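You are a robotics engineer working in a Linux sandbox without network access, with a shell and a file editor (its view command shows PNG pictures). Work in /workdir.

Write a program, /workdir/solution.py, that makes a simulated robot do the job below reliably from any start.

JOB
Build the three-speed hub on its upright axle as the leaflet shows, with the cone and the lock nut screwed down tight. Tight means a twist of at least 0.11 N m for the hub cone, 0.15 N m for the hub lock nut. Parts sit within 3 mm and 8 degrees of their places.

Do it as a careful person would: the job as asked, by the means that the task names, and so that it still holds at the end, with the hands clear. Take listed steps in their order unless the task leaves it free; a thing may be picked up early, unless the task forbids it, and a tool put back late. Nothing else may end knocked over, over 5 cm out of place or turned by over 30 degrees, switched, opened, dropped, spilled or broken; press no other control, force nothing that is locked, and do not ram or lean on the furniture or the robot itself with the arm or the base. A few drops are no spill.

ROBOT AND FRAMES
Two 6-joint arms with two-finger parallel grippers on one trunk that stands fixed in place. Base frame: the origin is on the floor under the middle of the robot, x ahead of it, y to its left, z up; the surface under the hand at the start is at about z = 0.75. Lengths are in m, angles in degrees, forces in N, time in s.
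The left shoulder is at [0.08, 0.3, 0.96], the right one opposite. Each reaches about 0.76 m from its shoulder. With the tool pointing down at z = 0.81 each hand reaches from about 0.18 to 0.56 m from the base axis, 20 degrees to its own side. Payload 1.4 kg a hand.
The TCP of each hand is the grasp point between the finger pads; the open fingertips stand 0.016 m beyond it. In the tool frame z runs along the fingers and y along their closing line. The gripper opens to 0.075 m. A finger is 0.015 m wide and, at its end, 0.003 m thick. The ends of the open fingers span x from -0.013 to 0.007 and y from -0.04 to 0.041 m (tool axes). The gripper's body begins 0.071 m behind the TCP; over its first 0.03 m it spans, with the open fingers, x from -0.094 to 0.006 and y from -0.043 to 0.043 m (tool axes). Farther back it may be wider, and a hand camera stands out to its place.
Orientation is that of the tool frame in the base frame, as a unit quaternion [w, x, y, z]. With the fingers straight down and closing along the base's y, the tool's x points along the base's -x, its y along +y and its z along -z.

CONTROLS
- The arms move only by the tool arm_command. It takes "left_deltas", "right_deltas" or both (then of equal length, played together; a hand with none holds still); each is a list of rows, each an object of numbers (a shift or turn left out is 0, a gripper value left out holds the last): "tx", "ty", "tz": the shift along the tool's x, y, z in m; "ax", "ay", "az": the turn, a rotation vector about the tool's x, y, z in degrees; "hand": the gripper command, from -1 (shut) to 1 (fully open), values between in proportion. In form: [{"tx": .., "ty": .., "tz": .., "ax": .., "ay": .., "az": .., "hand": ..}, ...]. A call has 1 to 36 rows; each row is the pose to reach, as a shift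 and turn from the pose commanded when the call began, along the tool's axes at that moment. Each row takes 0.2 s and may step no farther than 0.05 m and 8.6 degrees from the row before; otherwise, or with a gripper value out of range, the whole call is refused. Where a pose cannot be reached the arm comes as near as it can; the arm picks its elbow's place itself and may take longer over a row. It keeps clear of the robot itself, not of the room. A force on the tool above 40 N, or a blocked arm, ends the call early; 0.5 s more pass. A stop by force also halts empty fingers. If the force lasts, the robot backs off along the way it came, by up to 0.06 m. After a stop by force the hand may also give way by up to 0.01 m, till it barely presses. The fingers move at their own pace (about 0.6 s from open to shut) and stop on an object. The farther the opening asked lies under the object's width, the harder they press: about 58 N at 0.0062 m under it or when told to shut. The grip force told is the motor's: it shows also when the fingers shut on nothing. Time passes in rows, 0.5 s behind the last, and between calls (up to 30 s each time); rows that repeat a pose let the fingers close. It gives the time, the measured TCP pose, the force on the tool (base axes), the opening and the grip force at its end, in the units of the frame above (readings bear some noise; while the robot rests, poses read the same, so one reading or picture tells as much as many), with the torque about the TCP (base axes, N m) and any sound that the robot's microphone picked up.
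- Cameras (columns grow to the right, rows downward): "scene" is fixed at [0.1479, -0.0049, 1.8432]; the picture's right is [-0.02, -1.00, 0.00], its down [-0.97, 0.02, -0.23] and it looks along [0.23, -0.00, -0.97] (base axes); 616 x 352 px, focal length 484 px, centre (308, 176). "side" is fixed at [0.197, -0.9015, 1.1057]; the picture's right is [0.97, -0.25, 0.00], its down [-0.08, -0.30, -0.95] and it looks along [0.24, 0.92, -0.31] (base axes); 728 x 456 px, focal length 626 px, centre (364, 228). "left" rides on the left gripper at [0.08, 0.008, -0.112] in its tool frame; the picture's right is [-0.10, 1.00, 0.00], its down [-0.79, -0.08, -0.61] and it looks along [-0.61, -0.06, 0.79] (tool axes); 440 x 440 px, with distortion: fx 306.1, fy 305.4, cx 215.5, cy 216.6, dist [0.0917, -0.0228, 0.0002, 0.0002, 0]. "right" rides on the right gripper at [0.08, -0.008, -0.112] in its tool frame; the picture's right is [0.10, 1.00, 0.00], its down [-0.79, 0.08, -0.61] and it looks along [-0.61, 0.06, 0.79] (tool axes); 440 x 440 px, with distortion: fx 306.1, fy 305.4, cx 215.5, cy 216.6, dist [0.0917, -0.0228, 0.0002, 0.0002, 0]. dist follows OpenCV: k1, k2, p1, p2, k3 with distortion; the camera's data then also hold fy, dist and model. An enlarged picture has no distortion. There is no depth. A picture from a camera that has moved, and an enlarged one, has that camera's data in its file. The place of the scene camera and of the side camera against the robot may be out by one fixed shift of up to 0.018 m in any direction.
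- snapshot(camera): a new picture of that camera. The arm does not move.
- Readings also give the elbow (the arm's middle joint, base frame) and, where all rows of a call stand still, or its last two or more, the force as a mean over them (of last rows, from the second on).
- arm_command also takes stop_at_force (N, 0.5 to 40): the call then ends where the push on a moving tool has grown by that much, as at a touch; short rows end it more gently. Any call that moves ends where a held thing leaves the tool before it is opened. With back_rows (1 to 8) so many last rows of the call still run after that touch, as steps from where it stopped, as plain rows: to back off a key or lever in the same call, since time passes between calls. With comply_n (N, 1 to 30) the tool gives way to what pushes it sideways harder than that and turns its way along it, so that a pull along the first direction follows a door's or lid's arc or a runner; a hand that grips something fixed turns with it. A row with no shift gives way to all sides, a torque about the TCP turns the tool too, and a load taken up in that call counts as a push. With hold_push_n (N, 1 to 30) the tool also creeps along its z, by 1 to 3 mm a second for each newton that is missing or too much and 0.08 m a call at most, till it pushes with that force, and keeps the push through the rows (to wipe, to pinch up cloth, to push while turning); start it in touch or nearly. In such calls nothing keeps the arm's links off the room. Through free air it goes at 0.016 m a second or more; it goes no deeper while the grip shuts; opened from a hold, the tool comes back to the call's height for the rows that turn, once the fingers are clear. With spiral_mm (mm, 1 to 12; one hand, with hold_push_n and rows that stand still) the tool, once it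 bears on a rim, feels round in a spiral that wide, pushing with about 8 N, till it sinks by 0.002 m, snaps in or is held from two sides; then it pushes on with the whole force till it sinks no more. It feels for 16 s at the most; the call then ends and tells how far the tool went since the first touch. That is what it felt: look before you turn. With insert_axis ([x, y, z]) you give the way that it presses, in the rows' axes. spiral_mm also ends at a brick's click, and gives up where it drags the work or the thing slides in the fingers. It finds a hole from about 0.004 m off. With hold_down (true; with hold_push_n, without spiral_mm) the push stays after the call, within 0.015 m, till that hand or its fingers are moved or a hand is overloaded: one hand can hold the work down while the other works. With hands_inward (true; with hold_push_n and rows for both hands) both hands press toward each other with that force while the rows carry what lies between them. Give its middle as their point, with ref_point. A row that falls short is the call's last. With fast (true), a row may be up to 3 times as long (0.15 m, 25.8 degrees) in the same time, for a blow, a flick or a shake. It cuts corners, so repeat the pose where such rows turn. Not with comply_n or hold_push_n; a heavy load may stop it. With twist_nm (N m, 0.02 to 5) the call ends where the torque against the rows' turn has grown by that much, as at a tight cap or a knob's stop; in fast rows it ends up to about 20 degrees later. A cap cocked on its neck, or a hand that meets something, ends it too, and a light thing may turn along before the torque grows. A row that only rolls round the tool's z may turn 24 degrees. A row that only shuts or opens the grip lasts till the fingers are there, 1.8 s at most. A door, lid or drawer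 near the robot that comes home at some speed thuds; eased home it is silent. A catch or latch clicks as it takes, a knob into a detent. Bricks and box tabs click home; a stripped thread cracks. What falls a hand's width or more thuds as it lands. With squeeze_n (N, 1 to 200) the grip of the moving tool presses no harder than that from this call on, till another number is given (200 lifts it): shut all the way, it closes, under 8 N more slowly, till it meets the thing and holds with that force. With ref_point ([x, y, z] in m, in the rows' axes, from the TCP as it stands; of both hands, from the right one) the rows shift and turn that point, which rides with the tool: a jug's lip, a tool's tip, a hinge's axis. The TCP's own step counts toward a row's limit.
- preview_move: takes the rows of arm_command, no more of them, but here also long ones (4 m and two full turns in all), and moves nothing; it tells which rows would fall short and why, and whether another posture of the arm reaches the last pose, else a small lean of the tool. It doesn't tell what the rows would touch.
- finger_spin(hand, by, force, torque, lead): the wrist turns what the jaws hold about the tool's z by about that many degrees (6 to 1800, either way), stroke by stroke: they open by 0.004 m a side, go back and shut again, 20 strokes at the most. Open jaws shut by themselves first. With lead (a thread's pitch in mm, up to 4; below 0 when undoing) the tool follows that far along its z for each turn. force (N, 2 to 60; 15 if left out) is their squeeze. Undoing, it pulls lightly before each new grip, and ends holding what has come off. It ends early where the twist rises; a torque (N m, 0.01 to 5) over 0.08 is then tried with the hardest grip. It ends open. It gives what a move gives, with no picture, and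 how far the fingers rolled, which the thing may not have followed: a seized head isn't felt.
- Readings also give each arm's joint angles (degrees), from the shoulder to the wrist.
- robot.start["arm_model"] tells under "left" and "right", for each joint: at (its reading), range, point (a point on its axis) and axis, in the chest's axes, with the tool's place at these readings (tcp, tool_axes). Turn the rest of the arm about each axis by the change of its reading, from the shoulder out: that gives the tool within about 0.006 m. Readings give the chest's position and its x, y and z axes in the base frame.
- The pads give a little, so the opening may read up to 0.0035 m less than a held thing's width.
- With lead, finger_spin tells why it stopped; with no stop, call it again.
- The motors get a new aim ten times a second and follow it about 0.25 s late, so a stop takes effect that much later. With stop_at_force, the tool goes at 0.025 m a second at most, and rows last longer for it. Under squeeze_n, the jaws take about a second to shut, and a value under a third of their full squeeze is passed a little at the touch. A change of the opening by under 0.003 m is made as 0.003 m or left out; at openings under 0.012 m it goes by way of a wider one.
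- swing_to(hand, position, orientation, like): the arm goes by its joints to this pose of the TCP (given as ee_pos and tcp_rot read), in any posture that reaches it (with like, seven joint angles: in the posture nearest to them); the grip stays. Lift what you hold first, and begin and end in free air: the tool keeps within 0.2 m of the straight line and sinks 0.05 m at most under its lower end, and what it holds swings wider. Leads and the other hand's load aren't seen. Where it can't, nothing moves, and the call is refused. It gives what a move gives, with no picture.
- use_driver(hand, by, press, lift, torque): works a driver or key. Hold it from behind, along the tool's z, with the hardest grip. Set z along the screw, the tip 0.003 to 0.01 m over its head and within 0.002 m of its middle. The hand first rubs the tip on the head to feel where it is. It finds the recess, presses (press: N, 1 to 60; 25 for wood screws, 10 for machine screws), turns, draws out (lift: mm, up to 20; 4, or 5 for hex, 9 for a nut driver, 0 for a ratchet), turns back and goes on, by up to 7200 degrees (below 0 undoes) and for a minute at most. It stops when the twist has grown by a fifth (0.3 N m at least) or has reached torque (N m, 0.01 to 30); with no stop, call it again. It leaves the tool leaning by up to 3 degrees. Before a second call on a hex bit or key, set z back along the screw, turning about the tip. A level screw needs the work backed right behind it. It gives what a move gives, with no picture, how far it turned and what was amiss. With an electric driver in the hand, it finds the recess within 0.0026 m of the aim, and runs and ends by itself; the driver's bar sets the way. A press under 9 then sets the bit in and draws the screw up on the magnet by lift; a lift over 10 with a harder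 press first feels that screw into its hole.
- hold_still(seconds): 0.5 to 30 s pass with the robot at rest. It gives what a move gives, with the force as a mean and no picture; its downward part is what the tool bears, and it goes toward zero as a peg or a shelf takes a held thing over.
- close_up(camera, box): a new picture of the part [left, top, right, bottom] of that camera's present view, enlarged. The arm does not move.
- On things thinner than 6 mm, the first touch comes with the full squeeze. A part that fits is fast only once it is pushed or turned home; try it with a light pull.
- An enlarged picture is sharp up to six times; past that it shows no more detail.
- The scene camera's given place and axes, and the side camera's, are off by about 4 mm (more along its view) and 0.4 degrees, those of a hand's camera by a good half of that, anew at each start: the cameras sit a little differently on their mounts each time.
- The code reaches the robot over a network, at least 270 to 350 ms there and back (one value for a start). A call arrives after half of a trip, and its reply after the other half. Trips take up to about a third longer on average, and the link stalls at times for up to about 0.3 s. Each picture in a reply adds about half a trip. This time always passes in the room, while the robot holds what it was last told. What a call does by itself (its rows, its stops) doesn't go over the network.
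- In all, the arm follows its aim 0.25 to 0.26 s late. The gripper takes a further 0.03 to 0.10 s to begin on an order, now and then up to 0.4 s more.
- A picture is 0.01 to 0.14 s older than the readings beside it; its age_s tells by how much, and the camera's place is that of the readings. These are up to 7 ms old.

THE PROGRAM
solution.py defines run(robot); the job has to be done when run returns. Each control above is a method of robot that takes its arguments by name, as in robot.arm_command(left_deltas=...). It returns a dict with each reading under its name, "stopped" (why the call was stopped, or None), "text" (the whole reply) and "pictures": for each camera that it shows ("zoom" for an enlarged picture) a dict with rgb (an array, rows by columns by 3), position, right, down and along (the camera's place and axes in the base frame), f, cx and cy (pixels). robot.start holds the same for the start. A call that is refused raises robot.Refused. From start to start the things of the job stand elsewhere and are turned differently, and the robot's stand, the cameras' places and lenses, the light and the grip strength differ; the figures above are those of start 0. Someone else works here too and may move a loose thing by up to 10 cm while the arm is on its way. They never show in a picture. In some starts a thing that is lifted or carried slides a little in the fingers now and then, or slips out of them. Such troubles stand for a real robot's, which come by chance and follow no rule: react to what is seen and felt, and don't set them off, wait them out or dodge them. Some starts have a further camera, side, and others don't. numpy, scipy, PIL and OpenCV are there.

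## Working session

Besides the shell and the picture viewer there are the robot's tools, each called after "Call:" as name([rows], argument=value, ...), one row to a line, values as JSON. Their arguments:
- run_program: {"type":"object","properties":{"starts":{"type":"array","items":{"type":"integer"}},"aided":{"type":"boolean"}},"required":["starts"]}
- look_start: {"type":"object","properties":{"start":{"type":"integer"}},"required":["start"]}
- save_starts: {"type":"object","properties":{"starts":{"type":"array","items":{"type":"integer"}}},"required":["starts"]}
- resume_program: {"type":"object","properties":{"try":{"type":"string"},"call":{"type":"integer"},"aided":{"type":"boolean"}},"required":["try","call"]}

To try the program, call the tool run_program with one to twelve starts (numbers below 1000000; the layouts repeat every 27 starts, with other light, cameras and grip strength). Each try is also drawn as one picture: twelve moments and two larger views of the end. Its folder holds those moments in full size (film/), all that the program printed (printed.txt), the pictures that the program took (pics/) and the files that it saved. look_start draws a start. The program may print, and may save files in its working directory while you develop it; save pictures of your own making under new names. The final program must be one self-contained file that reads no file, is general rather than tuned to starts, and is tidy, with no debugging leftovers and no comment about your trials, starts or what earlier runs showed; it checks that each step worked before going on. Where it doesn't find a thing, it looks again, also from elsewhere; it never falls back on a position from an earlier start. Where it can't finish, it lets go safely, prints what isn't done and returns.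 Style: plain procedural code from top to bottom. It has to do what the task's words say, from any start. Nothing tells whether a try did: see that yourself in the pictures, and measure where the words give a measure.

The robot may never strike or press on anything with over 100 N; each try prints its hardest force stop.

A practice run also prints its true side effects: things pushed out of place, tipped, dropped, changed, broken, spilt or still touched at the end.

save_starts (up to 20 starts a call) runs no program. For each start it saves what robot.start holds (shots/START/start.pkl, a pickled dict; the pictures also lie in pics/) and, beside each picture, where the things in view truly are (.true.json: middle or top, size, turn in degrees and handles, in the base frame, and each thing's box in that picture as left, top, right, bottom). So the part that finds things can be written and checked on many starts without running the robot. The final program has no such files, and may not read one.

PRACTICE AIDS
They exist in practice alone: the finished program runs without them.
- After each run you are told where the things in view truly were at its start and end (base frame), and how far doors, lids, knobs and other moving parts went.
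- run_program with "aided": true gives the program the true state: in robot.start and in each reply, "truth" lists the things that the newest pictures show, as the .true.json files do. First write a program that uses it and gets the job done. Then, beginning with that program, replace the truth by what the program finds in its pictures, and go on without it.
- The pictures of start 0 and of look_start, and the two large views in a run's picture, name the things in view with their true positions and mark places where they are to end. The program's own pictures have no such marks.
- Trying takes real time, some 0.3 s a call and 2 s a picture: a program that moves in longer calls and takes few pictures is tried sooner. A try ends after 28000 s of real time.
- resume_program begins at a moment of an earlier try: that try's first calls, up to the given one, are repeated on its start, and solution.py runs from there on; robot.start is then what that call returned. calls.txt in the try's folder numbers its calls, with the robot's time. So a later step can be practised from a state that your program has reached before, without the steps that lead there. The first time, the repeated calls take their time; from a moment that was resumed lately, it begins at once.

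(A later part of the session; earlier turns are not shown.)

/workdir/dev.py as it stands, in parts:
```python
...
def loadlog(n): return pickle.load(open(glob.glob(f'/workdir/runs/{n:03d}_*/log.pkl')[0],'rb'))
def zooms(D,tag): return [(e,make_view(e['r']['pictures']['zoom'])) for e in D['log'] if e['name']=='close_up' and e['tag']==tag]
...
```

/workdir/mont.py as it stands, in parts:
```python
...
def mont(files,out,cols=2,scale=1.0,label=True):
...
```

```bash
cd /workdir && cat src/c_vision.py src/d_arm.py
```

```text
# ---------------------------------------------------------------- pictures

def make_view(picture):
    """A picture without distortion, with its lens, its stated pose and its colour gradients."""
    rgb, f, centre = picture["rgb"], picture["f"], np.array([picture["cx"], picture["cy"]]) - 0.5
    if "dist" in picture:
        lens = np.array([[f, 0, centre[0]], [0, picture["fy"], centre[1]], [0, 0, 1]])
        plain = np.array([[f, 0, centre[0]], [0, f, centre[1]], [0, 0, 1]])
        maps = cv2.initUndistortRectifyMap(lens, np.asarray(picture["dist"], float), None, plain, rgb.shape[1::-1], cv2.CV_32FC1)
        rgb = cv2.remap(rgb, *maps, cv2.INTER_LINEAR, borderMode=cv2.BORDER_REPLICATE)
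    stated = np.eye(4)
    stated[:3, :3] = Rotation.from_matrix(np.c_[picture["right"], picture["down"], picture["along"]]).as_matrix()
    stated[:3, 3] = np.asarray(picture["position"]) * 1000
    tone = np.log(cv2.GaussianBlur(rgb.astype(np.float32), (0, 0), 0.9) + 20)
    grey = tone.mean(2, keepdims=True)
    tone = grey + 2.0 * (tone - grey)
    slopes = [cv2.Sobel(tone, cv2.CV_32F, *d, ksize=3) / 8 for d in ((1, 0), (0, 1))]
    tensor = np.dstack([(slopes[0] * slopes[0]).mean(2), (slopes[0] * slopes[1]).mean(2), (slopes[1] * slopes[1]).mean(2)])
    return SimpleNamespace(rgb=rgb, f=f, centre=centre, stated=stated, tensor=tensor)


def to_pixels(view, points):
    """Pixels of points given in the camera's frame."""
    return points[..., :2] / np.maximum(points[..., 2:], 1.0) * view.f + view.centre


def to_rays(view, pixels):
    flat = (np.asarray(pixels, float) - view.centre) / view.f
    return np.concatenate([flat, np.ones(flat.shape[:-1] + (1,))], -1)


def sample(image, pixels):
    pixels = pixels.astype(np.float32)
    return cv2.remap(image, pixels[..., 0], pixels[..., 1], cv2.INTER_LINEAR, borderValue=0)


def edge_strength(view, pixels, normals):
    """0 to 1: how clearly an edge runs across the normals at the pixels (points by samples)."""
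    xx, xy, yy = np.moveaxis(sample(view.tensor, pixels), -1, 0)
    nx, ny = normals[:, :1].astype(np.float32), normals[:, 1:].astype(np.float32)
    across = xx * nx * nx + 2 * xy * nx * ny + yy * ny * ny
    return np.sqrt(np.maximum(across - 3 * (xx + yy - across), 0))


def covered(screen, points, eye):
    """Which points are out of sight behind a screen: a shape, or a tuple of convex solids."""
    if isinstance(screen, tuple):
        return np.any([behind(solid, points, eye) for solid in screen], 0)
    return hidden(screen, points, eye)


def visible_edges(view, shape, T, screens=(), gap=3.0):
    """Edge points of a shape at pose T (camera frame) that are in the picture and behind none of the screens."""
    eye = inverse(T)[:3, 3]
    depth = max(apply(T, (0, 0, (shape[0]["low"] + shape[-1]["high"]) / 2))[2], 50)
    points, directions = edge_points(shape, eye, gap * depth / view.f)
    pixels = to_pixels(view, apply(T, points))
    keep = ((pixels > 3) & (pixels < np.array(view.rgb.shape[1::-1]) - 4)).all(1)
    points, directions = points[keep], directions[keep]
    for screen, S in ((shape, T),) + tuple(screens):
        keep = ~covered(screen, apply(inverse(S) @ T, points), inverse(S)[:3, 3])
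        points, directions = points[keep], directions[keep]
    return points, directions


def trace(view, T, points, directions):
    """Pixels and unit normals of edge points."""
    pixels = to_pixels(view, apply(T, points))
    along = unit(to_pixels(view, apply(T, points + 0.01 * directions)) - pixels)
    return pixels, np.c_[-along[:, 1], along[:, 0]]


def best_shift(view, pixels, normals, reach):
    """The shift in the picture, within reach pixels, that lays the edge points best on edges."""
    keep = np.linspace(0, len(pixels) - 1, min(len(pixels), 300)).astype(int)
    step = max(1.0, reach / 24)
    grid = np.arange(-reach, reach + step / 2, step)
    shifts = np.stack(np.meshgrid(grid, grid), -1).reshape(-1, 2)
    soft = SimpleNamespace(tensor=cv2.GaussianBlur(view.tensor, (0, 0), 0.6 * step))
    strength = edge_strength(soft, pixels[keep, None] + shifts, normals[keep])
    score = (strength / (strength + 0.02)).mean(0) * (1 - 0.1 * (shifts ** 2).sum(1) / reach ** 2)
    return shifts[score.argmax()], score.max()


def edge_offsets(view, pixels, normals, width):
    """For each point: how far along its normal the edges within about width pixels lie, and how clear they are."""
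    along = np.arange(-np.ceil(2.5 * width) - 1, np.ceil(2.5 * width) + 1.1, 0.5)
    strength = edge_strength(view, pixels[:, None] + along[:, None] * normals[:, None], normals)
    left, mid, right = strength[:, :-2], strength[:, 1:-1], strength[:, 2:]
    peak = (mid > left) & (mid >= right)
    place = along[1:-1] + 0.25 * (right - left) / np.maximum(2 * mid - left - right, 1e-6) * peak
    weight = peak * mid ** 2 / (mid ** 2 + 0.02 ** 2) * np.exp(-0.5 * (place / width) ** 2)
    total = weight.sum(1) + 1e-9
    return (weight * place).sum(1) / total, np.minimum(total, 1)


def fit_edges(layout, spread, start=None, widths=(6, 3, 1.5, 1)):
    """Fits parameters so that shapes lie on the edges of pictures.

    layout(x) lists (view, shape, pose in the camera's frame, screens); spread is how far each parameter may be
    from zero. Returns the parameters, their covariance, and for each entry the share of its edges that was found.
    """
    spread = np.asarray(spread, float)
    x = np.zeros(len(spread)) if start is None else np.array(start, float)
    for stage, width in enumerate(widths):
        if stage < 2:
            edges = [visible_edges(*entry) for entry in layout(x)]
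        for _ in range(4):
            entries = layout(x)
            moved = [layout(x + step) for step in np.eye(len(x)) * 1e-3]
            information, pull, found = np.diag(spread ** -2.0), -x / spread ** 2, []
            for k, ((view, _, T, _), (points, directions)) in enumerate(zip(entries, edges)):
                if len(points) < 5:
                    found.append(0.0)
                    continue
                pixels, normals = trace(view, T, points, directions)
                offsets, weight = edge_offsets(view, pixels, normals, width)
                slope = np.array([((to_pixels(view, apply(other[k][2], points)) - pixels) * normals).sum(1) for other in moved]) * 1e3
                found.append(weight.mean())
                weight = weight * 0.5 / width ** 2
                information += (slope * weight) @ slope.T
                pull += (slope * weight) @ offsets
            x = x + np.linalg.solve(information, pull)
    return x, np.linalg.inv(information), found



def locate(views, shape, guess, spread, reach=0.0, screens=(), widths=(6, 3, 1.5, 1), bare=False):
    """Fits a shape's pose in the room to views from one camera. Returns the pose and the share of its edges found.

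    spread is how far the guess may be out (three shifts, three turns), reach how many millimetres to search round it.
    screens are other things, as (shape, pose in the room); unless bare, the camera's own gripper hides things too.
    """
    seen = [(view, inverse(view.eye)) for view in views]
    covers = [[(other, back @ T) for other, T in screens] + ([] if bare else [view.hand]) for view, back in seen]
    spread, start = np.asarray(spread, float), np.zeros(6)
    if reach:
        view, back = seen[0]
        points, directions = visible_edges(view, shape, back @ guess, covers[0])
        if len(points) < 10:
            return guess, 0.0
        middle = apply(guess, points.mean(0))
        shift = best_shift(view, *trace(view, back @ guess, points, directions), reach * view.f / apply(back, middle)[2])[0]
        slope = (to_pixels(view, apply(back, middle + np.diag(spread[:3]))) - to_pixels(view, apply(back, middle))).T
        start[:3] = spread[:3] * np.linalg.lstsq(slope, shift, rcond=None)[0]
    x, _, found = fit_edges(lambda x: [(view, shape, back @ nudged(guess, x), cover) for (view, back), cover in zip(seen, covers)],
                            spread, start, widths)
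    return nudged(guess, x), float(np.mean(found))


def tints(view, blur=1.0):
    """For each pixel: log red over green, log green over blue, and log green."""
    tone = np.log(cv2.GaussianBlur(view.rgb.astype(np.float32), (0, 0), blur) + 6)
    return np.dstack([tone[..., 0] - tone[..., 1], tone[..., 1] - tone[..., 2], tone[..., 1]])


def on_level(view, pixels, height):
    """Where the rays through pixels meet a level plane."""
    rays = to_rays(view, pixels) @ view.eye[:3, :3].T
    return view.eye[:3, 3] + rays * (height - view.eye[2, 3]) / np.minimum(rays[..., 2:], -1e-3)
# ---------------------------------------------------------------- the arms

JOINTS = [0, 1, 3, 4, 5, 6]
WIDEST = 75.0
SAG = np.array([(0, 1.6, 1.5, 0, 0, 0), (0, 0, 0, 4.4, 4.4, 0)]) / 1000  # degrees per mm of lever: arm, wrist


def tool_pose(place, yaw, pitch):
    """The fingers close level and point down, leaning by pitch toward the heading yaw."""
    return pose(place) @ spin(yaw) @ pose(turn=(0, 180 - pitch, 0))


def pitch_of(T):
    return np.degrees(np.arctan2(T[:3, 2] @ toward(yaw_of(T)), -T[2, 2]))


def make_arm(robot, side):
    model = robot.start["arm_model"][side]
    chest = np.eye(4)
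    chest[:3, :3], chest[:3, 3] = np.transpose(robot.start["chest axes"]), np.multiply(robot.start["chest position"], 1000)
    home = pose(np.multiply(model["tcp"], 1000), Rotation.from_matrix(np.transpose(model["tool_axes"])).as_rotvec(degrees=True))
    arm = SimpleNamespace(robot=robot, side=side, outward=1 if side == "left" else -1, home=chest @ home,
                          rest=np.array(model["at"])[JOINTS], limits=np.array(model["range"])[JOINTS],
                          points=apply(chest, np.array(model["point"])[JOINTS] * 1000),
                          axes=unit(np.array(model["axis"])[JOINTS]) @ chest[:3, :3].T,
                          flaws=np.r_[np.zeros(6), 1, 1], opening=WIDEST, width=WIDEST, held=None, grip=None, adrift=True)
    arm.stated_mount = inverse(arm.home) @ make_view(robot.start["pictures"][side]).stated
    arm.mount = arm.stated_mount.copy()
    arm.read = arm.command = arm.home
    arm.aim = true_pose(arm, arm.home)
    return arm


def forward(arm, joints):
    """The tool's pose at these joint angles, and its change for each joint (per radian)."""
    turns = Rotation.from_rotvec(arm.axes * (joints - arm.rest)[:, None], degrees=True).as_matrix()
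    R, t, axes, points = np.eye(3), np.zeros(3), [], []
    for turn, axis, point in zip(turns, arm.axes, arm.points):
        axes.append(R @ axis)
        points.append(R @ point + t)
        R = R @ turn
        t = points[-1] - R @ point
    T = np.eye(4)
    T[:3, :3], T[:3, 3] = R @ arm.home[:3, :3], R @ arm.home[:3, 3] + t
    return T, np.c_[np.cross(axes, T[:3, 3] - np.array(points)), axes].T


def solve_joints(arm, T, joints=None):
    """Joint angles for a tool pose, and how many degrees they are from the nearest limit (below 0: out of reach)."""
    joints = np.r_[bearing(arm, T[:3, 3]), arm.rest[1:]] if joints is None else joints.copy()
    scale = np.r_[np.full(3, 0.005), np.ones(3)]
    for _ in range(25):
        now, slopes = forward(arm, joints)
        error = np.r_[T[:3, 3] - now[:3, 3], cv2.Rodrigues(T[:3, :3] @ now[:3, :3].T)[0].ravel()] * scale
        if np.abs(error).max() < 2e-5:
            return joints, min((joints - arm.limits[:, 0]).min(), (arm.limits[:, 1] - joints).min(), joints[2] - 22)
        slopes = slopes * scale[:, None]
        step = np.degrees(slopes.T @ np.linalg.solve(slopes @ slopes.T + 1e-5 * np.eye(6), error))
        joints += step * min(1, 25 / np.abs(step).max())
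    return joints, -90.0


def bend(arm, joints, flaws):
    """How far the joints truly are from their readings: fixed offsets and the sag under the arm's weight."""
    T, slopes = forward(arm, joints)
    levers = slopes[2] + np.cross(slopes[3:].T, T[:3, :3] @ (-35, 0, -90))[:, 2]
    return flaws[:6] - flaws[6:] @ SAG * levers


def true_pose(arm, read):
    joints = solve_joints(arm, read)[0]
    return forward(arm, joints + bend(arm, joints, arm.flaws))[0]


def command_for(arm, T, near=None):
    """The pose to command so that the tool truly gets to T, with its joint angles."""
    joints = solve_joints(arm, T, near)[0]
    return forward(arm, joints - bend(arm, joints - bend(arm, joints, arm.flaws), arm.flaws))[0], joints


def reaches(arm, T, margin=4.0):
    return solve_joints(arm, T)[1] >= margin


def bearing(arm, point):
    return heading(np.subtract(point[:2], arm.points[0, :2]))


def extent(arm, point):
    return np.linalg.norm(np.subtract(point[:2], arm.points[0, :2]))


def take_readings(arm, reply):
    w, x, y, z = reply[arm.side + "_tcp_rot"]
    arm.read = pose(np.multiply(reply[arm.side + "_ee_pos"], 1000), Rotation.from_quat([x, y, z, w]).as_rotvec(degrees=True))
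    arm.width = reply[arm.side + "_width"] * 1000
    arm.reply = reply


def tool_now(arm):
    return true_pose(arm, arm.read)


def between(arm, A, B, step=30.0, turn=6.0):
    """Poses from A (left out) to B, on an arc round the arm's base."""
    base = pose(arm.points[0])
    angles = bearing(arm, A[:3, 3]), bearing(arm, B[:3, 3])
    first, last = (spin(-angle) @ inverse(base) @ T for angle, T in zip(angles, (A, B)))
    change, swing = difference(last, first), angles[1] - angles[0]
    length = np.hypot(np.linalg.norm(change[:3]), np.radians(swing) * max(extent(arm, A[:3, 3]), extent(arm, B[:3, 3])))
    count = int(np.ceil(max(length / step, (np.linalg.norm(change[3:]) + abs(swing)) / turn, 1)))
    return [base @ spin(angles[0] + swing * share) @ nudged(first, change * share) for share in np.arange(1, count + 1) / count]


def follow(arm, poses, opening=None, **options):
    """Runs the tool through true poses, a row each. Tells whether it got to the end unstopped."""
    joints = None
    for first in range(0, len(poses), 36):
        rows = []
        for T in poses[first:first + 36]:
            command, joints = command_for(arm, T, joints)
            step = inverse(arm.command) @ command
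            rows.append(dict(zip(("tx", "ty", "tz", "ax", "ay", "az"), np.r_[step[:3, 3] / 1000, turn_of(step)].tolist())))
            if opening is not None:
                rows[-1]["hand"] = float(np.clip(2 * opening / WIDEST - 1, -1, 1))
        try:
            reply = arm.robot.arm_command(**{arm.side + "_deltas": rows}, **options)
        except arm.robot.Refused as refusal:
            raise Trouble(f"the {arm.side} arm refused a move: {refusal}") from refusal
        take_readings(arm, reply)
        arm.opening = arm.opening if opening is None else opening
        if reply["stopped"] or "out of reach" in reply["text"]:
            arm.command, arm.aim, arm.adrift = arm.read, tool_now(arm), True
            return False
        arm.command, arm.aim = command, T
    return True


def move(arm, goal, step=20.0, settle=2, **options):
    return follow(arm, between(arm, arm.aim, goal, step) + [goal] * settle, **options)


def set_fingers(arm, opening, **options):
    follow(arm, [arm.aim] * 2, opening, **options)


def regain_command(arm):
    """Makes the commanded pose known exactly by naming it outright. For free air only."""
    command = command_for(arm, arm.aim)[0]
    x, y, z, w = Rotation.from_matrix(command[:3, :3]).as_quat().tolist()
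    try:
        take_readings(arm, arm.robot.swing_to(hand=arm.side, position=(command[:3, 3] / 1000).tolist(), orientation=[w, x, y, z]))
        arm.command, arm.adrift = command, False
    except arm.robot.Refused:
        pass


# ---------------------------------------------------------------- the hand cameras

def placed(arm, picture):
    """A view that knows the tool's and the camera's true poses."""
    view = make_view(picture)
    view.arm, view.read = arm, view.stated @ inverse(arm.stated_mount)
    view.tool = true_pose(arm, view.read)
    view.eye = view.tool @ arm.mount
    view.hand = (gripper_solids(arm.width, 0.8), inverse(arm.mount))
    return view


def snapshot(arm):
    return placed(arm, arm.robot.snapshot(camera=arm.side)["pictures"][arm.side])


def close_up(arm, point, field, eye=None):
    """An enlarged picture, about field millimetres wide, round a point of the room."""
    lens = arm.robot.start["pictures"][arm.side]
    size = lens["rgb"].shape[0]
    x, y, depth = apply(inverse(tool_now(arm) @ arm.mount if eye is None else eye), point)
    half = np.clip(field / 2 * lens["f"] / max(depth, 50), size / 12, size / 2)
    middle = np.array([x, y]) / max(depth, 50)
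    middle = middle * (1 + lens["dist"][0] * (middle @ middle)) * lens["f"] + (lens["cx"], lens["cy"])
    middle = np.clip(middle, half, size - half)
    return placed(arm, arm.robot.close_up(camera=arm.side, box=np.r_[middle - half, middle + half].tolist())["pictures"]["zoom"])


def viewpoint(arm, point, yaw, pitch, distance, rise=-0.3):
    """The tool pose from which the camera sees a point at that distance; rise is its place in the picture's height."""
    T = tool_pose((0, 0, 0), yaw, pitch)
    return pose(point - apply(T @ arm.mount, unit(np.array([0, rise, 1.0])) * distance)) @ T
```

```bash
cd /workdir && cat src/e_room.py src/f_survey.py zdev.py x1.py mk.sh
```

```text
# ---------------------------------------------------------------- keeping clear of things

TABLE = 750.0
TRUNK = convex(box((-400, 174), (-700, 700), (0, 862)))
FINGER_STEPS = [(16, -7, 2.8), (-12, -24, 7.5), (-40, -42, 19), (-62, -94, 26), (-71, -94, 26)]  # z, front x, thickness
GRIPPERS = {}


def gripper_solids(width, grown=0.0):
    """The fingers, body, wrist and camera as convex solids in the tool's frame."""
    key = (round(width * 2) / 2, grown)
    if key not in GRIPPERS:
        solids = []
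        for sign in (1, -1):
            levels = [box((front - grown, 6 + grown), sign * np.array([key[0] / 2 - grown, key[0] / 2 + thick + grown]), [z + grown])
                      for z, front, thick in FINGER_STEPS]
            solids += [np.r_[lower, upper] for lower, upper in zip(levels, levels[1:])]
        wide = max(45, key[0] / 2 + 26)
        solids += [box((-10, 8), (-wide, wide), (-80, -64)), box((-94, -78), (-wide, wide), (-80, -64)),
                   box((-94, 8), (-46, 46), (-101, -79)), box((-100, -10), (-40, 40), (-205, -101))]
        if not grown:
            solids += [box((-10, 80), (-14, 14), (-137, -114)), apply(pose((80, 0, -112), (0, -37.5, 0)), box((-12, 12), (-20, 20), (-22, 1)))]
        GRIPPERS[key] = tuple(convex(corners) for corners in solids)
    return GRIPPERS[key]


def studs(radius, top, low=None):
    """Points that outline a round thing: its top and, from low upward, its side."""
    rings = [(r, top) for r in np.arange(radius, -1, -6.0)] + [(radius, z) for z in np.arange(top if low is None else low, top - 2, 5.0)]
    return np.array([(x, y, z) for r, z in rings for x, y in circle(r, corners=max(4, int(r * 1.6)))])


def obstacles(job, arm, without=()):
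    """Points on all that the arm has to keep clear of."""
    points = [job.fixed_points]
    for part in job.parts:
        if part.pose is not None and part is not arm.held and all(part is not other for other in without):
            points.append(apply(part.pose, part.kind.studs))
    other = other_arm(job, arm)
    for solid in gripper_solids(other.width):
        points.append(apply(other.aim, (solid.corners[:, None] + solid.corners[None]).reshape(-1, 3) / 2))
    return np.concatenate(points)


def other_arm(job, arm):
    return job.arms[1] if arm is job.arms[0] else job.arms[0]


def clearance(job, T, solids, points, floor=True):
    """About how far solids that ride on the tool at pose T stay from the points, the walls and the table."""
    local = apply(inverse(T), points)
    local = local[np.linalg.norm(local - (-10, 0, -60), axis=1) < 210]
    corners = apply(T, np.concatenate([solid.corners for solid in solids]))
    gaps = [distance_to(solid, local).min() for solid in solids if len(local)] + [distance_to(wall, corners).min() for wall in job.walls]
    return min(gaps + [corners[:, 2].min() - TABLE if floor else 50.0])


def riding_solids(arm):
    load = () if arm.held is None else (convex(apply(arm.grip, prism(arm.held.kind.radius, 0, arm.held.kind.height))),)
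    return gripper_solids(arm.width if arm.held else max(arm.width, arm.opening)) + load


def lifted(arm, T, height, within):
    """T raised to a height and drawn in toward the arm's base as far as needed."""
    out = pose((0, 0, max(0, height - T[2, 3]))) @ T
    inward = pose(-10 * toward(bearing(arm, T[:3, 3])))
    while extent(arm, out[:3, 3]) > 150 and (extent(arm, out[:3, 3]) > within or not reaches(arm, out, 3)):
        out = inward @ out
    return out


def plan_route(job, arm, start, goal):
    """Corner poses of the lowest way to the goal that is in reach and clear, or None."""
    solids, points = riding_solids(arm), obstacles(job, arm)
    ends = [(T, clearance(job, T, solids, points)) for T in (start, goal)]
    lowest = min(start[2, 3], goal[2, 3])
    for margin in (14, 6):
        for within in (1000, 330):
            for height in [lowest] + [z for z in (830, 870, 910, 950, 990, 1030) if z > lowest + 5]:
                corners = [start, lifted(arm, start, height, within), lifted(arm, goal, height, within), goal]
                joints = None
                for T in (T for A, B in zip(corners, corners[1:]) for T in between(arm, A, B, 10, 4)):
                    needed = min([margin] + [gap - 1.5 + 0.1 * np.linalg.norm(T[:3, 3] - end[:3, 3]) for end, gap in ends])
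                    joints, spare = solve_joints(arm, T, joints)
                    if spare < 1.5 or clearance(job, T, solids, points) < needed:
                        break
                else:
                    return corners
    return None


def travel(job, arm, goal, settle=2):
    """Takes the tool to a pose through free air."""
    corners = plan_route(job, arm, arm.aim, goal)
    if corners is None:
        raise Trouble(f"the {arm.side} arm has no clear way")
    rows = []
    for A, B in zip(corners, corners[1:]):
        if np.abs(difference(A, B)).max() > 0.5:
            rows += between(arm, A, B, 25 if arm.held else 35, 7.5) + [B]
    if not follow(arm, rows + [goal] * settle):
        raise Trouble(f"the {arm.side} arm was stopped on its way: {arm.reply['stopped']}")


def park(job, arm):
    place = arm.points[0] * (1, 1, 0) + 270 * toward(10 * arm.outward) + (0, 0, 980)
    travel(job, arm, tool_pose(place, 0, 15), settle=1)
    if arm.adrift:
        regain_command(arm)
# ---------------------------------------------------------------- learning the arms' errors from the fingers and the stand

def grey_of(view):
    """The tint that a grey thing has in this camera, taken from the gripper's body in a whole picture."""
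    return np.median(tints(view)[400:430, 150:280, :2].reshape(-1, 2), 0)


def find_fingers(arm):
    """Measures where the camera truly sits against the open fingers."""
    rims, frame = finger_rims(arm.width)
    views = [snapshot(arm)]
    views += [close_up(arm, apply(views[0].tool, (6, sign * (arm.width / 2 + 4), 2)), 50, views[0].eye) for sign in (1, -1)]
    for view in views:
        view.eye = arm.stated_mount
    spread = (3, 3, 3, 0.05, 0.05, 0.05)
    rough = locate(views[:1], rims, frame, spread, reach=5, widths=(2, 1), bare=True)[0]
    fine, found = locate(views[1:], rims, rough, spread, bare=True)
    return frame @ inverse(fine) @ arm.stated_mount, found


def spot_stand(view, grey):
    """The middle of the stand's blue foot, roughly, or None."""
    tint = tints(view)[..., :2] - grey
    blue = cv2.morphologyEx(((tint[..., 0] < -0.13) & (tint[..., 1] < -0.13)).astype(np.uint8), cv2.MORPH_CLOSE, np.ones((9, 9)))
    count, labels, stats, _ = cv2.connectedComponentsWithStats(blue)
    for k in 1 + np.argsort(-stats[1:count, cv2.CC_STAT_AREA])[:3]:
        points = on_level(view, np.argwhere(labels == k)[:, ::-1], TABLE + 5)
        low, high = np.percentile(points[:, :2], (1, 99), axis=0)
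        if (high - low > (50, 70)).all() and (high - low < 170).all():
            return pose((*(low + high) / 2, TABLE))
    return None


def fit_flaws(job):
    """Fits both arms' joint errors and camera mounts, and the stand's place, to all sightings of the stand."""
    expected = np.r_[np.zeros(6), 1, 1, np.zeros(6)]
    spread = np.r_[1, 1, 1, 1.5, 2.5, 2.5, 0.4, 0.4, 0.4, 0.4, 0.4, 0.3, 0.3, 0.3]
    spread = np.r_[30, 30, 5, spread, spread]

    def unpack(x):
        stand = pose((*job.stand[:2, 3] + x[:2], TABLE), (0, 0, x[2]))
        own = {arm.side: part + expected for arm, part in zip(job.arms, x[3:].reshape(2, -1))}
        return stand, own, {arm.side: nudged(arm.finger_mount, own[arm.side][8:]) for arm in job.arms}

    def misfit(x):
        stand, own, mounts = unpack(x)
        errors = [difference(inverse(forward(arm, joints + bend(arm, joints, own[arm.side][:8]))[0] @ mounts[arm.side]) @ stand, seen)
                  for arm, joints, seen in job.sightings]
        return np.r_[np.ravel(np.array(errors) / (0.7, 0.7, 0.7, 0.15, 0.15, 0.15)), x / spread]

    result = least_squares(misfit, np.zeros(len(spread)), x_scale=spread, diff_step=None, max_nfev=3)
    job.stand, own, mounts = unpack(result.x)
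    for arm in job.arms:
        arm.flaws, arm.mount = own[arm.side][:8], mounts[arm.side]
        arm.aim = true_pose(arm, arm.command)
    return result.fun[:6 * len(job.sightings)].reshape(-1, 6)


def sight_stand(job, arm, reach):
    """Looks at the stand and notes where the camera sees it."""
    view = snapshot(arm)
    guess = spot_stand(view, arm.grey) if reach > 20 else job.stand
    if guess is None:
        return False
    spread = (reach, reach, reach, 3, 3, 3)
    rough, found = max((locate([view], STAND + AXLE, guess @ spin(turn), spread, reach) for turn in ((-3, 0, 3) if reach > 8 else (0,))),
                       key=lambda fit: fit[1])
    near = close_up(arm, apply(rough, (0, 0, 45)), 210, view.eye)
    fine, found = locate([near], STAND + AXLE, rough, spread, widths=(3, 1.5, 1))
    if found < 0.5:
        return False
    job.stand = pose((*fine[:2, 3], TABLE)) if job.stand is None else job.stand
    job.sightings.append((arm, solve_joints(arm, near.read)[0], inverse(near.eye) @ fine))
    return True


def stand_points(stand):
    foot = [(x, y, 6) for x in np.linspace(-35, 35, 15) for y in np.linspace(-55, 55, 23)]
    block = [(x, y, 19) for x in np.linspace(-22, 22, 9) for y in np.linspace(-33, 33, 13)]
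    return apply(stand, np.r_[foot, block, studs(13, 28), studs(7.8, SUN_TOP, 28), studs(4.8, AXLE_TIP, SUN_TOP)])


def calibrate(job):
    for arm in job.arms:
        arm.grey = grey_of(make_view(arm.robot.start["pictures"][arm.side]))
        arm.aim = pose((0, 0, 50)) @ arm.aim
        regain_command(arm)
        arm.finger_mount = arm.mount
        park(job, arm)
    for arm in job.arms:
        fits = [find_fingers(arm)]
        for heading_off, pitch in ((32, 20), (45, 20), (20, 25), (32, 8), (32, 35)):
            place = arm.points[0] * (1, 1, 0) + 290 * toward(-arm.outward * heading_off) + (0, 0, 990)
            travel(job, arm, tool_pose(place, -arm.outward * heading_off, pitch))
            fits.append(find_fingers(arm))
            arm.mount = arm.finger_mount = max(fits, key=lambda fit: fit[1])[0]
            if sight_stand(job, arm, 25):
                break
        else:
            raise Trouble("the stand is nowhere to be seen")
        fit_flaws(job)
        job.fixed_points = stand_points(job.stand)
        target = apply(job.stand, (0, 0, 30))
        for turn, pitch, distance in ((-30, 20, 300), (-40, 45, 300), (0, 42, 290), (35, 42, 300), (30, 20, 280), (0, 10, 330)):
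            yaw = bearing(arm, target) + turn
            poses = (viewpoint(arm, target, yaw, pitch + more, distance, -0.4) for more in range(0, 30, 5))
            goal = next((T for T in poses if reaches(arm, T) and plan_route(job, arm, arm.aim, T)), None)
            if goal is not None:
                travel(job, arm, goal)
                if sight_stand(job, arm, 12):
                    fit_flaws(job)
        park(job, arm)

# ======== development harness
import pickle, time, os, traceback
np.set_printoptions(precision=2, suppress=True, linewidth=200)
class Tap:
    def __init__(s, robot):
        s.r = robot; s.start = robot.start; s.Refused = robot.Refused; s.n = 0; s.t = robot.start.get('t', 0); s.wall = 0; s.log = []
    def __getattr__(s, name):
        f = getattr(s.r, name)
        def call(**k):
            t = time.time(); s.n += 1
            r = f(**k); s.wall += time.time() - t; s.t = r.get('t', s.t)
            if 'truth' in r and r['truth']: s.truth = r['truth']
            extra = [l for l in r['text'].split('\n') if any(w in l for w in ('sound', 'reach', 'heard', 'click', 'thud', 'crack', 'left the'))]
            if (r['stopped'] or extra) and name != 'preview_move': print('   [call %d %s] stopped=%s %s' % (s.n, name, r['stopped'], extra))
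            return r
        return call
def new_job(robot):
    job = SimpleNamespace(arms=[make_arm(robot, s) for s in ('right', 'left')], parts=[], fixed_points=np.zeros((0, 3)), walls=[TRUNK], stand=None, sightings=[])
    return job
def slim(view): return dict(rgb=view.rgb, f=view.f, centre=view.centre, stated=view.stated, eye=view.eye, tool=view.tool, side=view.arm.side, width=view.arm.width, mount=view.arm.mount)
SURVEY=[(200,30,1000,0),(170,0,980,0),(215,-28,1000,0),(260,-60,1000,0),(340,-45,1020,12),(340,-12,1020,12),(330,15,1020,12),(450,5,980,25),(450,-27,980,25)]
def gripper_mask(view):
    mask=np.zeros(view.rgb.shape[:2],np.uint8)
    for solid in gripper_solids(view.arm.width,2.5)[:-1]:
        cv2.fillConvexPoly(mask,cv2.convexHull(to_pixels(view,apply(view.hand[1],solid.corners)).clip(-3000,3000).astype(np.int32)),1)
    return mask>0
def run(robot):
    cv2.setNumThreads(1)
    robot=Tap(robot); job=new_job(robot); out=dict(survey=[],spots=[]); t0=time.time()
    try:
        calibrate(job)
        r=fit_flaws(job)*(0.7,0.7,0.7,.15,.15,.15)
        print('t',robot.t,'n',len(r),'rms',r.std(0),'stand',job.stand[:2,3],round(heading(job.stand[:,0]),2))
        for a in job.arms: print(a.side,a.flaws,difference(a.mount,a.finger_mount),a.finger_mount[:3,3])
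        out['stand']=job.stand; out['grey']={a.side:a.grey for a in job.arms}; out['sight']=[(a.side,q,s) for a,q,s in job.sightings]
        seen=[]
        for arm in job.arms:
            set_fingers(arm,0)
            for r,az,z,p in SURVEY:
                az*=arm.outward
                travel(job,arm,tool_pose(arm.points[0]*(1,1,0)+r*toward(az)+(0,0,z),az,p))
                v=snapshot(arm); out['survey'].append(slim(v))
                t=tints(v)[...,:2]-arm.grey; g=gripper_mask(v)
                d=np.linalg.norm((t-(0.2,0.32))*(1.5,1),axis=2); wood=np.median(t[(d<0.15)&~g],0)
                odd=(np.linalg.norm((t-wood)*(1.5,1),axis=2)>0.17)&~g
                odd=cv2.morphologyEx(cv2.morphologyEx(odd.astype(np.uint8),cv2.MORPH_OPEN,np.ones((2,2))),cv2.MORPH_CLOSE,np.ones((5,5)))
                n,lab,st,c=cv2.connectedComponentsWithStats(odd); gg=cv2.dilate(g.astype(np.uint8),np.ones((5,5)))>0; gg[:4]=gg[:,:4]=gg[:,-4:]=True
                for k in range(1,n):
                    if not 15<st[k,4]<9000 or gg[lab==k].any(): continue
                    P=on_level(v,st[k,:2]+st[k,2:4]/2,TABLE+8); dist=np.linalg.norm(P-v.eye[:3,3])
                    if not(170<P[0]<780 and abs(P[1])<570) or dist>520 or sum(np.linalg.norm(P-s)<20 for s in seen)>=2: continue
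                    if np.linalg.norm(P[:2]-job.stand[:2,3])<30: continue
                    seen.append(P); z=close_up(arm,P,st[k,2:4].max()*dist/306*1.4+15,v.eye); out['spots'].append((len(out['survey'])-1,P,slim(z)))
            park(job,arm)
    except Exception: traceback.print_exc()
    pickle.dump(out,open('out.pkl','wb')); print('calls',robot.n,'wall',round(time.time()-t0),'in calls',round(robot.wall),'cpu',round(time.process_time()),len(out['spots']))
#!/bin/bash
cd /workdir; for f in src/*.py "$@"; do cat $f; echo; echo; done > solution.py
```

```bash
cd /workdir && cat dev.py shapes0.py t14.py t18.py t19.py mont.py
```

```text
import glob,pickle,sys,json,time
for f in sorted(glob.glob('/workdir/src/*.py')): exec(compile(open(f).read(),f,'exec'))
from mont import mont
np.set_printoptions(precision=2,suppress=True,linewidth=200)
def overlay(view,items,s=2,cols=((255,0,255),(0,255,255),(255,255,0),(0,255,0))):
    im=cv2.resize(view.rgb,None,fx=s,fy=s,interpolation=cv2.INTER_CUBIC)
    for k,(shape,T,scr) in enumerate(items):
        p,d=visible_edges(view,shape,T,scr)
        for u in (to_pixels(view,apply(T,p))+0.5)*s-0.5:
            im[int(round(u[1])),int(round(u[0]))]=cols[k%4]
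            if s>=2: im[int(round(u[1]))+1,int(round(u[0]))]=cols[k%4]
    return im
def loadlog(n): return pickle.load(open(glob.glob(f'/workdir/runs/{n:03d}_*/log.pkl')[0],'rb'))
def zooms(D,tag): return [(e,make_view(e['r']['pictures']['zoom'])) for e in D['log'] if e['name']=='close_up' and e['tag']==tag]
def locate0(view,shape,W,cam=None,reach=40,spread=(8,8,8,3,3,3),screens=()):
    cam=view.stated if cam is None else cam
    T=inverse(cam)@W
    p,d=visible_edges(view,shape,T)
    sh,sc=best_shift(view,*trace(view,T,p,d),reach)
    T=pose(turn=np.degrees([-sh[1]/view.f,sh[0]/view.f,0]))@T
    x,C,f=fit_edges(lambda x:[(view,shape,nudged(T,x),screens)],spread,widths=(8,5,3,1.5,1))
    return nudged(T,x),f[0],C
def refine_dims(build,dims,free,views,poses,widths=(5,3,2,1.5,1,1),prior=1.0,ang=3):
    dims=dict(dims); poses=list(poses); n=len(free)
    for width in widths:
      for it in range(3):
        shape=build(**dims); pert=[build(**{**dims,k:dims[k]+1e-5}) for k in free]
        N=n+6*len(views); H=np.diag(np.r_[[prior**-2]*n,[.01,.01,.01,ang**-2,ang**-2,.1]*len(views)]); g=np.zeros(N); fs=[]
        for i,(v,T) in enumerate(zip(views,poses)):
            eye=inverse(T)[:3,3]; sp=2.137*T[2,3]/v.f
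            p,d=edge_points(shape,eye,sp); px=to_pixels(v,apply(T,p))
            keep=((px>3)&(px<np.array(v.rgb.shape[1::-1])-4)).all(1)&~hidden(shape,p,eye)
            px,nm=trace(v,T,p[keep],d[keep]); off,w=edge_offsets(v,px,nm,width); fs.append(w.mean())
            S=np.zeros((N,keep.sum()))
            for j,s in enumerate(pert):
                pp=edge_points(s,eye,sp)[0]
                if len(pp)==len(p): S[j]=((to_pixels(v,apply(T,pp[keep]))-px)*nm).sum(1)*1e5
            S[np.abs(S)>1e3]=0
            for j in range(6): S[n+6*i+j]=((to_pixels(v,apply(nudged(T,np.eye(6)[j]*1e-3),p[keep]))-px)*nm).sum(1)*1e3
            w=w*0.5/width**2; H+=(S*w)@S.T; g+=(S*w)@off
        x=np.linalg.solve(H,g)
        for j,k in enumerate(free): dims[k]+=x[j]
        poses=[nudged(T,x[n+6*i:n+6*i+6]) for i,T in enumerate(poses)]
    sd=np.sqrt(np.diag(np.linalg.inv(H)))
    print(' '.join('%s=%.2f(%.2f)'%(k,dims[k],sd[j]) for j,k in enumerate(free)),'found',np.array(fs))
    return dims,poses
PAL=[(220,0,0),(0,150,0),(0,0,220),(200,0,200),(0,170,170),(200,130,0),(0,0,0)]
def plot(series,xl,yl,s=12,grid=5,r=0):
    im=np.full((int((yl[1]-yl[0])*s),int((xl[1]-xl[0])*s),3),255,np.uint8)
    f=lambda x,y:(int((x-xl[0])*s),int((yl[1]-y)*s))
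    for x in np.arange(np.ceil(xl[0]/grid)*grid,xl[1],grid): cv2.line(im,f(x,yl[0]),f(x,yl[1]),(215,)*3); cv2.putText(im,'%g'%x,(f(x,0)[0],12),0,.4,(0,0,0))
    for y in np.arange(np.ceil(yl[0]/grid)*grid,yl[1],grid): cv2.line(im,f(xl[0],y),f(xl[1],y),(215,)*3); cv2.putText(im,'%g'%y,(0,f(0,y)[1]),0,.4,(0,0,0))
    for k,P in enumerate(series):
        for p in P: cv2.circle(im,f(*p),r,PAL[k%7],-1)
    return im
def truths(n):
    out=[]
    for f in glob.glob(f'/workdir/shots/{n}/pics/*.true.json'):
        for t in json.load(open(f))['things']:
            if not any(t['name']==o['name'] and np.allclose(t['centre'],o['centre'],atol=.003) for o in out): out.append(t)
    return out
def cage(R=13,b=8.5,h=7,t=0.8): return [slab(0,t,R,b),slab(t,h-t,R-1,b+1,edges=''),slab(h-t,h,R,b)]
def cageS(R=11,b=5.5,h=7,t=0.8): return cage(R,b,h,t)
def spacer(R=10,b=5.25,h=8,c=.5,bc=.8): return [slab(0,c,R-c,b+bc,edges=''),slab(c,h-bc,R,b,edges='b'),slab(h-bc,h-bc+.01,R,b,edges='t'),slab(h-c,h,R-c,b+bc,edges='t')]
def pawl(R=4,b=2.1,h=9,L=15,w=1.3):
    a=np.radians(np.linspace(80,280,25))
    return [slab(0,h,np.r_[np.c_[np.cos(a),np.sin(a)]*R,[(L,-w),(L,w)]],b)]
def nut(R=9.81,b=5,h=8): return [slab(0,h,circle(R,corners=6),b)]
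def cone(R=12.4,r=11.7,b=5,h=11,c=.6,bc=.8): return [slab(0,h-c,toothed(20,[(0,R),(.5,r)]),b),slab(h-c,h,toothed(20,[(0,R-c),(.5,r-c)]),b+bc,edges='t')]
def planet(R=6.5,r=5.3,b=2.3,h=12,t=.13,u=.3): return [slab(0,h,toothed(14,[(-u,r),(-t,R),(t,R),(u,r)]),b)]
def spring(R=11.3,b=9.2,z0=1,z1=8): return [slab(z0,z1,R,b)]
def clutch(R=12,b=8.5,h=8,L=17,w=3.5):
    a0=np.degrees(np.arcsin(w/R)); q=[(L,-w,0),(L,w,0)]+[toward(a)*R for a in np.linspace(a0,90-a0,10)]
    return [slab(0,h,np.concatenate([apply(spin(90*k),q)[:,:2] for k in range(4)]),b)]
def driver(R=30,r=24.5,t=.07,u=.33,z0=3,rs=18,z1=6,rh=16,h=25,c=.6,b=8.5,bc=1.2):
    return [slab(0,z0,toothed(14,[(-u,r),(-t,R),(t,R),(u,r)]),b),slab(z0,z1,rs,b,edges='ts'),slab(z1,h-bc,circle(rh),b,edges='s'),slab(h-bc,h-bc+.01,b+.01,b,edges='t'),slab(h-c-.01,h-c,rh,b+bc,edges=''),slab(h-c,h,rh-c,b+bc,edges='t')]
def brass(R=28,z0=3,R1=25,h=12,b=16.6,c=.6): return [slab(c,z0-c,R,b,edges='bs'),slab(z0-c,z0,R-c,b+.01,edges='t'),slab(z0,h-c,R1,b,edges='ts'),slab(h-c,h,R1-c,b,edges='t')]
def carrier(R=20.5,b=8.5,z0=7,c=.6,bc=.8,pr=13.5,r=2,h=27,pc=.9):
    s=[slab(c,z0-c,R,b),slab(z0-c,z0,R-c,b+bc,edges='t')]
    for k in range(3): s+=[slab(z0,h-pc,circle(r,pr*toward(120*k),24)),slab(h-pc,h,circle(r-pc,pr*toward(120*k),24),edges='t')]
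    return s
def ring(R=24.5,h=42,c=.5,b=22,rr=21.3,rt=19.7,z0=30,t=.15,u=.35):
    return [slab(0,h-c,R,b,edges='bs'),slab(h-c,h,R-c,b,edges='t'),slab(z0,h,b+.01,toothed(42,[(-u,rr),(-t,rt),(t,rt),(u,rr)]),edges='t')]
def shell(R=36,f0=8,f1=11,rb=29,g0=59,g1=62,rs=29,z1=70,rh=19,h=84,c=.8,rc=12,zc=80,b=5.5):
    return [slab(0,f0,rb,edges='bs'),slab(f0,f1,R),slab(f1,g0,rb,edges='s'),slab(g0,g1,R),slab(g1,z1,rs,edges='tbs'),slab(z1,zc,rh,b,edges='bs'),slab(zc,zc+.01,rc,b,edges='t'),slab(zc,h-c,rh,rc,edges='s'),slab(h-c,h,rh-c,rc+c,edges='t')]
from dev import *
import inspect
exec(open('shapes0.py').read())
D=loadlog(6)
def dflt(f): return {k:p.default for k,p in inspect.signature(f).parameters.items()}
def place(v,shape,period,fixed=None):
    # start: the part stands on the table under the picture's middle; search yaw
    cam=v.stated@pose(turn=(0.5,-0.4,2.9)); hh=shape[-1]['high']
    ray=cam[:3,:3]@to_rays(v,(220,220)); p=cam[:3,3]+ray*(750+hh/2-cam[2,3])/ray[2]
    best=[]
    for yaw in (np.arange(0,period,min(period/4,8)) if period else [0]):
      for dz in (-6,0,6):
        T=inverse(cam)@pose(p-[0,0,hh/2]+unit(ray)*dz,(0,0,yaw))
        pts,d=visible_edges(v,shape,T); sh,sc=best_shift(v,*trace(v,T,pts,d),90)
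        best.append((sc,pose(turn=np.degrees([-sh[1]/v.f,sh[0]/v.f,0]))@T))
    res=[]
    for sc,T in sorted(best,key=lambda b:-b[0])[:3]:
        x,C,f=fit_edges(lambda x:[(v,shape,nudged(T,x),())],(8,8,8,2,2,3),widths=(8,5,3,2,1.5)); res.append((f[0],nudged(T,x)))
    return max(res,key=lambda r:r[0])[1]
jobs=dict(cageL=(cage,0,'R'),cageS=(cageS,0,'R'),spacer=(spacer,0,'R'),pawl=(pawl,360,'h'),nut=(nut,60,'R'),cone=(cone,18,'h'),planet=(planet,360/14,'h'),spring=(spring,0,'R'),clutch=(clutch,90,'L'),driver=(driver,360/14,'R'),brass=(brass,0,'R'),carrier=(carrier,120,'R'),shell=(shell,0,'R'))
if __name__=='__main__':
  ims=[]
  for tag in sys.argv[1:]:
    f,period,fix=jobs[tag]; V=[v for e,v in zooms(D,tag)]; dims=dflt(f)
    P=[place(v,f(),period) for v in V]
    print(tag); dims,P=refine_dims(f,dims,[k for k in dims if k!=fix],V,P,widths=(6,4,3,2,1.5,1),ang=1)
    print('   z',[(v.stated@T)[2,3].round(1) for v,T in zip(V,P)])
    ims+=[overlay(v,[(f(**dims),T,())],s=1) for v,T in zip(V,P)]
  mont(ims,'tmp/a.png',4)
from dev import *
import copy
exec(open('zdev.py').read())
def load(run,n):
    o=pickle.load(open(f'runs/{run}_start{n}/out.pkl','rb')); s=pickle.load(open(f'shots/{n}/start.pkl','rb'))
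    job=new_job(SimpleNamespace(start=s)); A={a.side:a for a in job.arms}
    job.stand=o['stand']; job.sightings=[(A[sd],q,T) for sd,q,T in o['sight']]
    pr=open(f'runs/{run}_start{n}/printed.txt').read().split('\n')
    for a in job.arms:
        l=[l for l in pr if l.startswith(a.side)][0]; a.finger_mount=a.stated_mount.copy(); a.finger_mount[:3,3]=[float(v) for v in l.split('[')[-1][:-1].split()]
    return job
groups=dict(off=[1,1,1,1.5,2.5,2.5],sag=[.4,.4],mt=[.4]*3,mr=[.3]*3,bt=[0]*3,br=[0]*3,link=[0]*3,f=[0],gain=[0]*6,gain2=[0]*6)
def fit(job,**ch):
    G={**groups,**{k:v for k,v in ch.items() if k in groups}}; sp=np.maximum(np.r_[30,30,ch.get('z',0),5,np.tile(np.concatenate(list(G.values())),2)],0); on=sp>0
    idx=np.cumsum([0]+[len(v) for v in G.values()])
    def un(xx):
        x=np.zeros(len(sp)); x[on]=xx
        return x[:4],{a.side:{k:p[i:j] for k,i,j in zip(G,idx,idx[1:])} for a,p in zip(job.arms,x[4:].reshape(2,-1))}
    def mis(xx):
        w,P=un(xx); W=pose(job.stand[:3,3]+w[:3],(0,0,w[3])); E=[]
        for a,q,T in job.sightings:
            p=P[a.side]; b=copy.copy(a); b.points=a.points.copy(); b.home=a.home.copy()
            for j,l in zip((2,3,4),p['link']):
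                d=unit(a.points[j]-a.points[j-1])*l; b.points[j:]+=d; b.home[:3,3]+=d
            F=forward(b,q+bend(a,q,np.r_[p['off'],1+p['sag']])+p['gain']*np.radians(q-a.rest)+p['gain2']*np.radians(q-a.rest)**2)[0]
            B=pose(a.points[0]); C=B@pose(p['bt'],p['br'])@inverse(B)@F@nudged(a.finger_mount,np.r_[p['mt'],p['mr']])
            T2=T.copy(); T2[2,3]*=1+p['f'][0]/100
            E.append(difference(inverse(C)@W,T2))
        return np.r_[np.ravel(np.array(E)/(.7,.7,.7,.15,.15,.15)),xx/sp[on]]
    r=least_squares(mis,np.zeros(on.sum()),x_scale=sp[on],max_nfev=5); w,P=un(r.x)
    e=r.fun[:6*len(job.sightings)].reshape(-1,6)*(.7,.7,.7,.15,.15,.15)
    print('  cost %.0f'%r.cost,e.std(0),'w',w,[{k:P[s][k] for k in ch if k in G} for s in P])
if __name__=='__main__':
  J=[load('010',n) for n in (0,1,3)]
  for ch in (dict(),dict(z=5),dict(bt=[5]*3),dict(br=[1]*3),dict(mt=[4]*3),dict(mr=[2]*3),dict(link=[3]*3),dict(f=[2]),dict(gain=[2]*6),dict(sag=[3,3])):
    print(ch)
    for job in J: fit(job,**ch)
from t18 import *
J=[load('010',n) for n in (0,1,3)]
groups['br']=[1,1,0]
for ch in (dict(br=[1,1,0]),dict(z=5),dict(bt=[5]*3),dict(mt=[4]*3),dict(link=[3]*3),dict(f=[2]),dict(gain=[1]*6),dict(sag=[3,3]),dict(mt=[4]*3,bt=[4]*3,br=[1,1,0])):
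    print(ch)
    for job in J: fit(job,**ch)
import sys
from PIL import Image, ImageDraw
def mont(files,out,cols=2,scale=1.0,label=True):
    ims=[Image.open(f).convert('RGB') if isinstance(f,str) else Image.fromarray(f) for f in files]
    w=max(i.width for i in ims);h=max(i.height for i in ims)
    w=int(w*scale);h=int(h*scale)
    rows=(len(ims)+cols-1)//cols
    M=Image.new('RGB',(w*cols,h*rows))
    for k,i in enumerate(ims):
        i=i.resize((int(i.width*scale),int(i.height*scale)),Image.LANCZOS)
        if label and isinstance(files[k],str):
            ImageDraw.Draw(i).text((3,3),files[k].split('/')[-1][:-4],fill=(255,0,255))
        M.paste(i,((k%cols)*w,(k//cols)*h))
    M.save(out)
if __name__=='__main__':
    mont(sys.argv[4:],sys.argv[1],int(sys.argv[2]),float(sys.argv[3]))
```

View /workdir/start0/pics/000_scene.png

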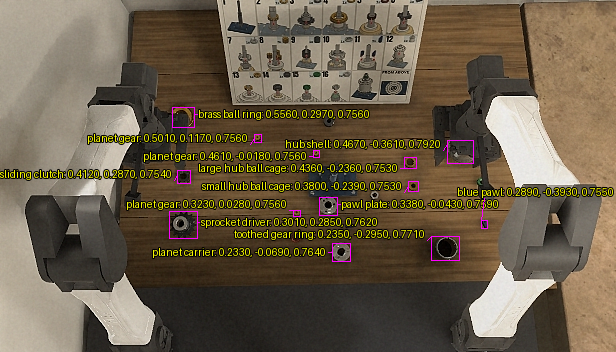

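View /workdir/start0/pics/000_side.png

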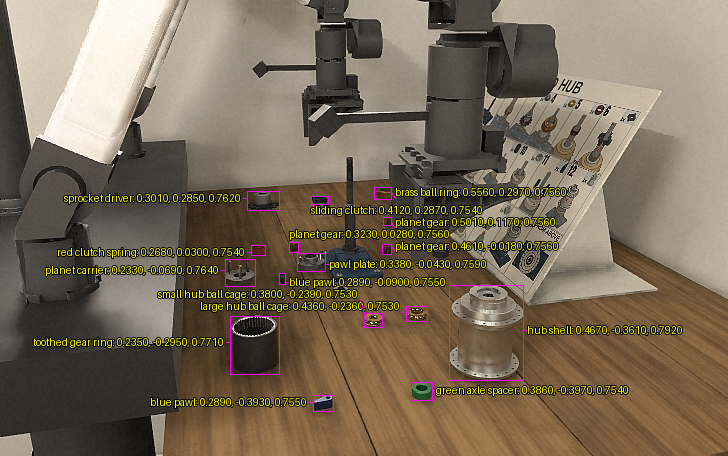

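```bash
cd /workdir && cat > t20.py <<'E'
from dev import *
D=loadlog(7)
Z=zooms(D,'leaf'); print(len(Z),[v.rgb.shape for e,v in Z])
for k,(e,v) in enumerate(Z): cv2.imwrite(f'tmp/leaf{k}.png',v.rgb[...,::-1])
mont([v.rgb for e,v in Z],'tmp/a.png',3)
E
python t20.py; ls runs; cat runs/010_start0/printed.txt
```

```text
18 [(440, 440, 3), (440, 440, 3), (440, 440, 3), (440, 440, 3), (440, 440, 3), (440, 440, 3), (440, 440, 3), (440, 440, 3), (440, 440, 3), (440, 440, 3), (440, 440, 3), (440, 440, 3), (440, 440, 3), (440, 440, 3), (440, 440, 3), (440, 440, 3), (440, 440, 3), (440, 440, 3)]
003_start0
004_start0
005_start0
006_start0
007_start0
008_start0
008_start1
008_start2
009_start0
010_start0
010_start1
010_start3
t 78.9 n 14 rms [0.77 0.79 0.98 0.11 0.19 0.11] stand [395.   -52.89] -0.06
right [-1.02 -0.29  0.09  0.07 -1.79  1.78  0.93  0.66] [ 0.02  0.09  0.16  0.15 -0.2  -0.08] [  78.3    -6.64 -111.73]
left [ 0.33 -0.24 -0.23 -0.4   1.82 -2.12  1.02  0.8 ] [ 0.13 -0.08  0.11 -0.03 -0.01  0.14] [  81.24    7.7  -115.17]
   [call 110 arm_command] stopped=stopped in row 6 (left hand): the arm was blocked; the commanded pose is now the measured one []
Traceback (most recent call last):
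  File "solution.py", line 838, in run
    travel(job,arm,tool_pose(arm.points[0]*(1,1,0)+r*toward(az)+(0,0,z),az,p))
    ~~~~~~^^^^^^^^^^^^^^^^^^^^^^^^^^^^^^^^^^^^^^^^^^^^^^^^^^^^^^^^^^^^^^^^^^^^
  File "solution.py", line 671, in travel
    raise Trouble(f"the {arm.side} arm was stopped on its way: {arm.reply['stopped']}")
<run_path>.Trouble: the left arm was stopped on its way: stopped in row 6 (left hand): the arm was blocked; the commanded pose is now the measured one
calls 110 wall 102 in calls 94 cpu 9 28
```

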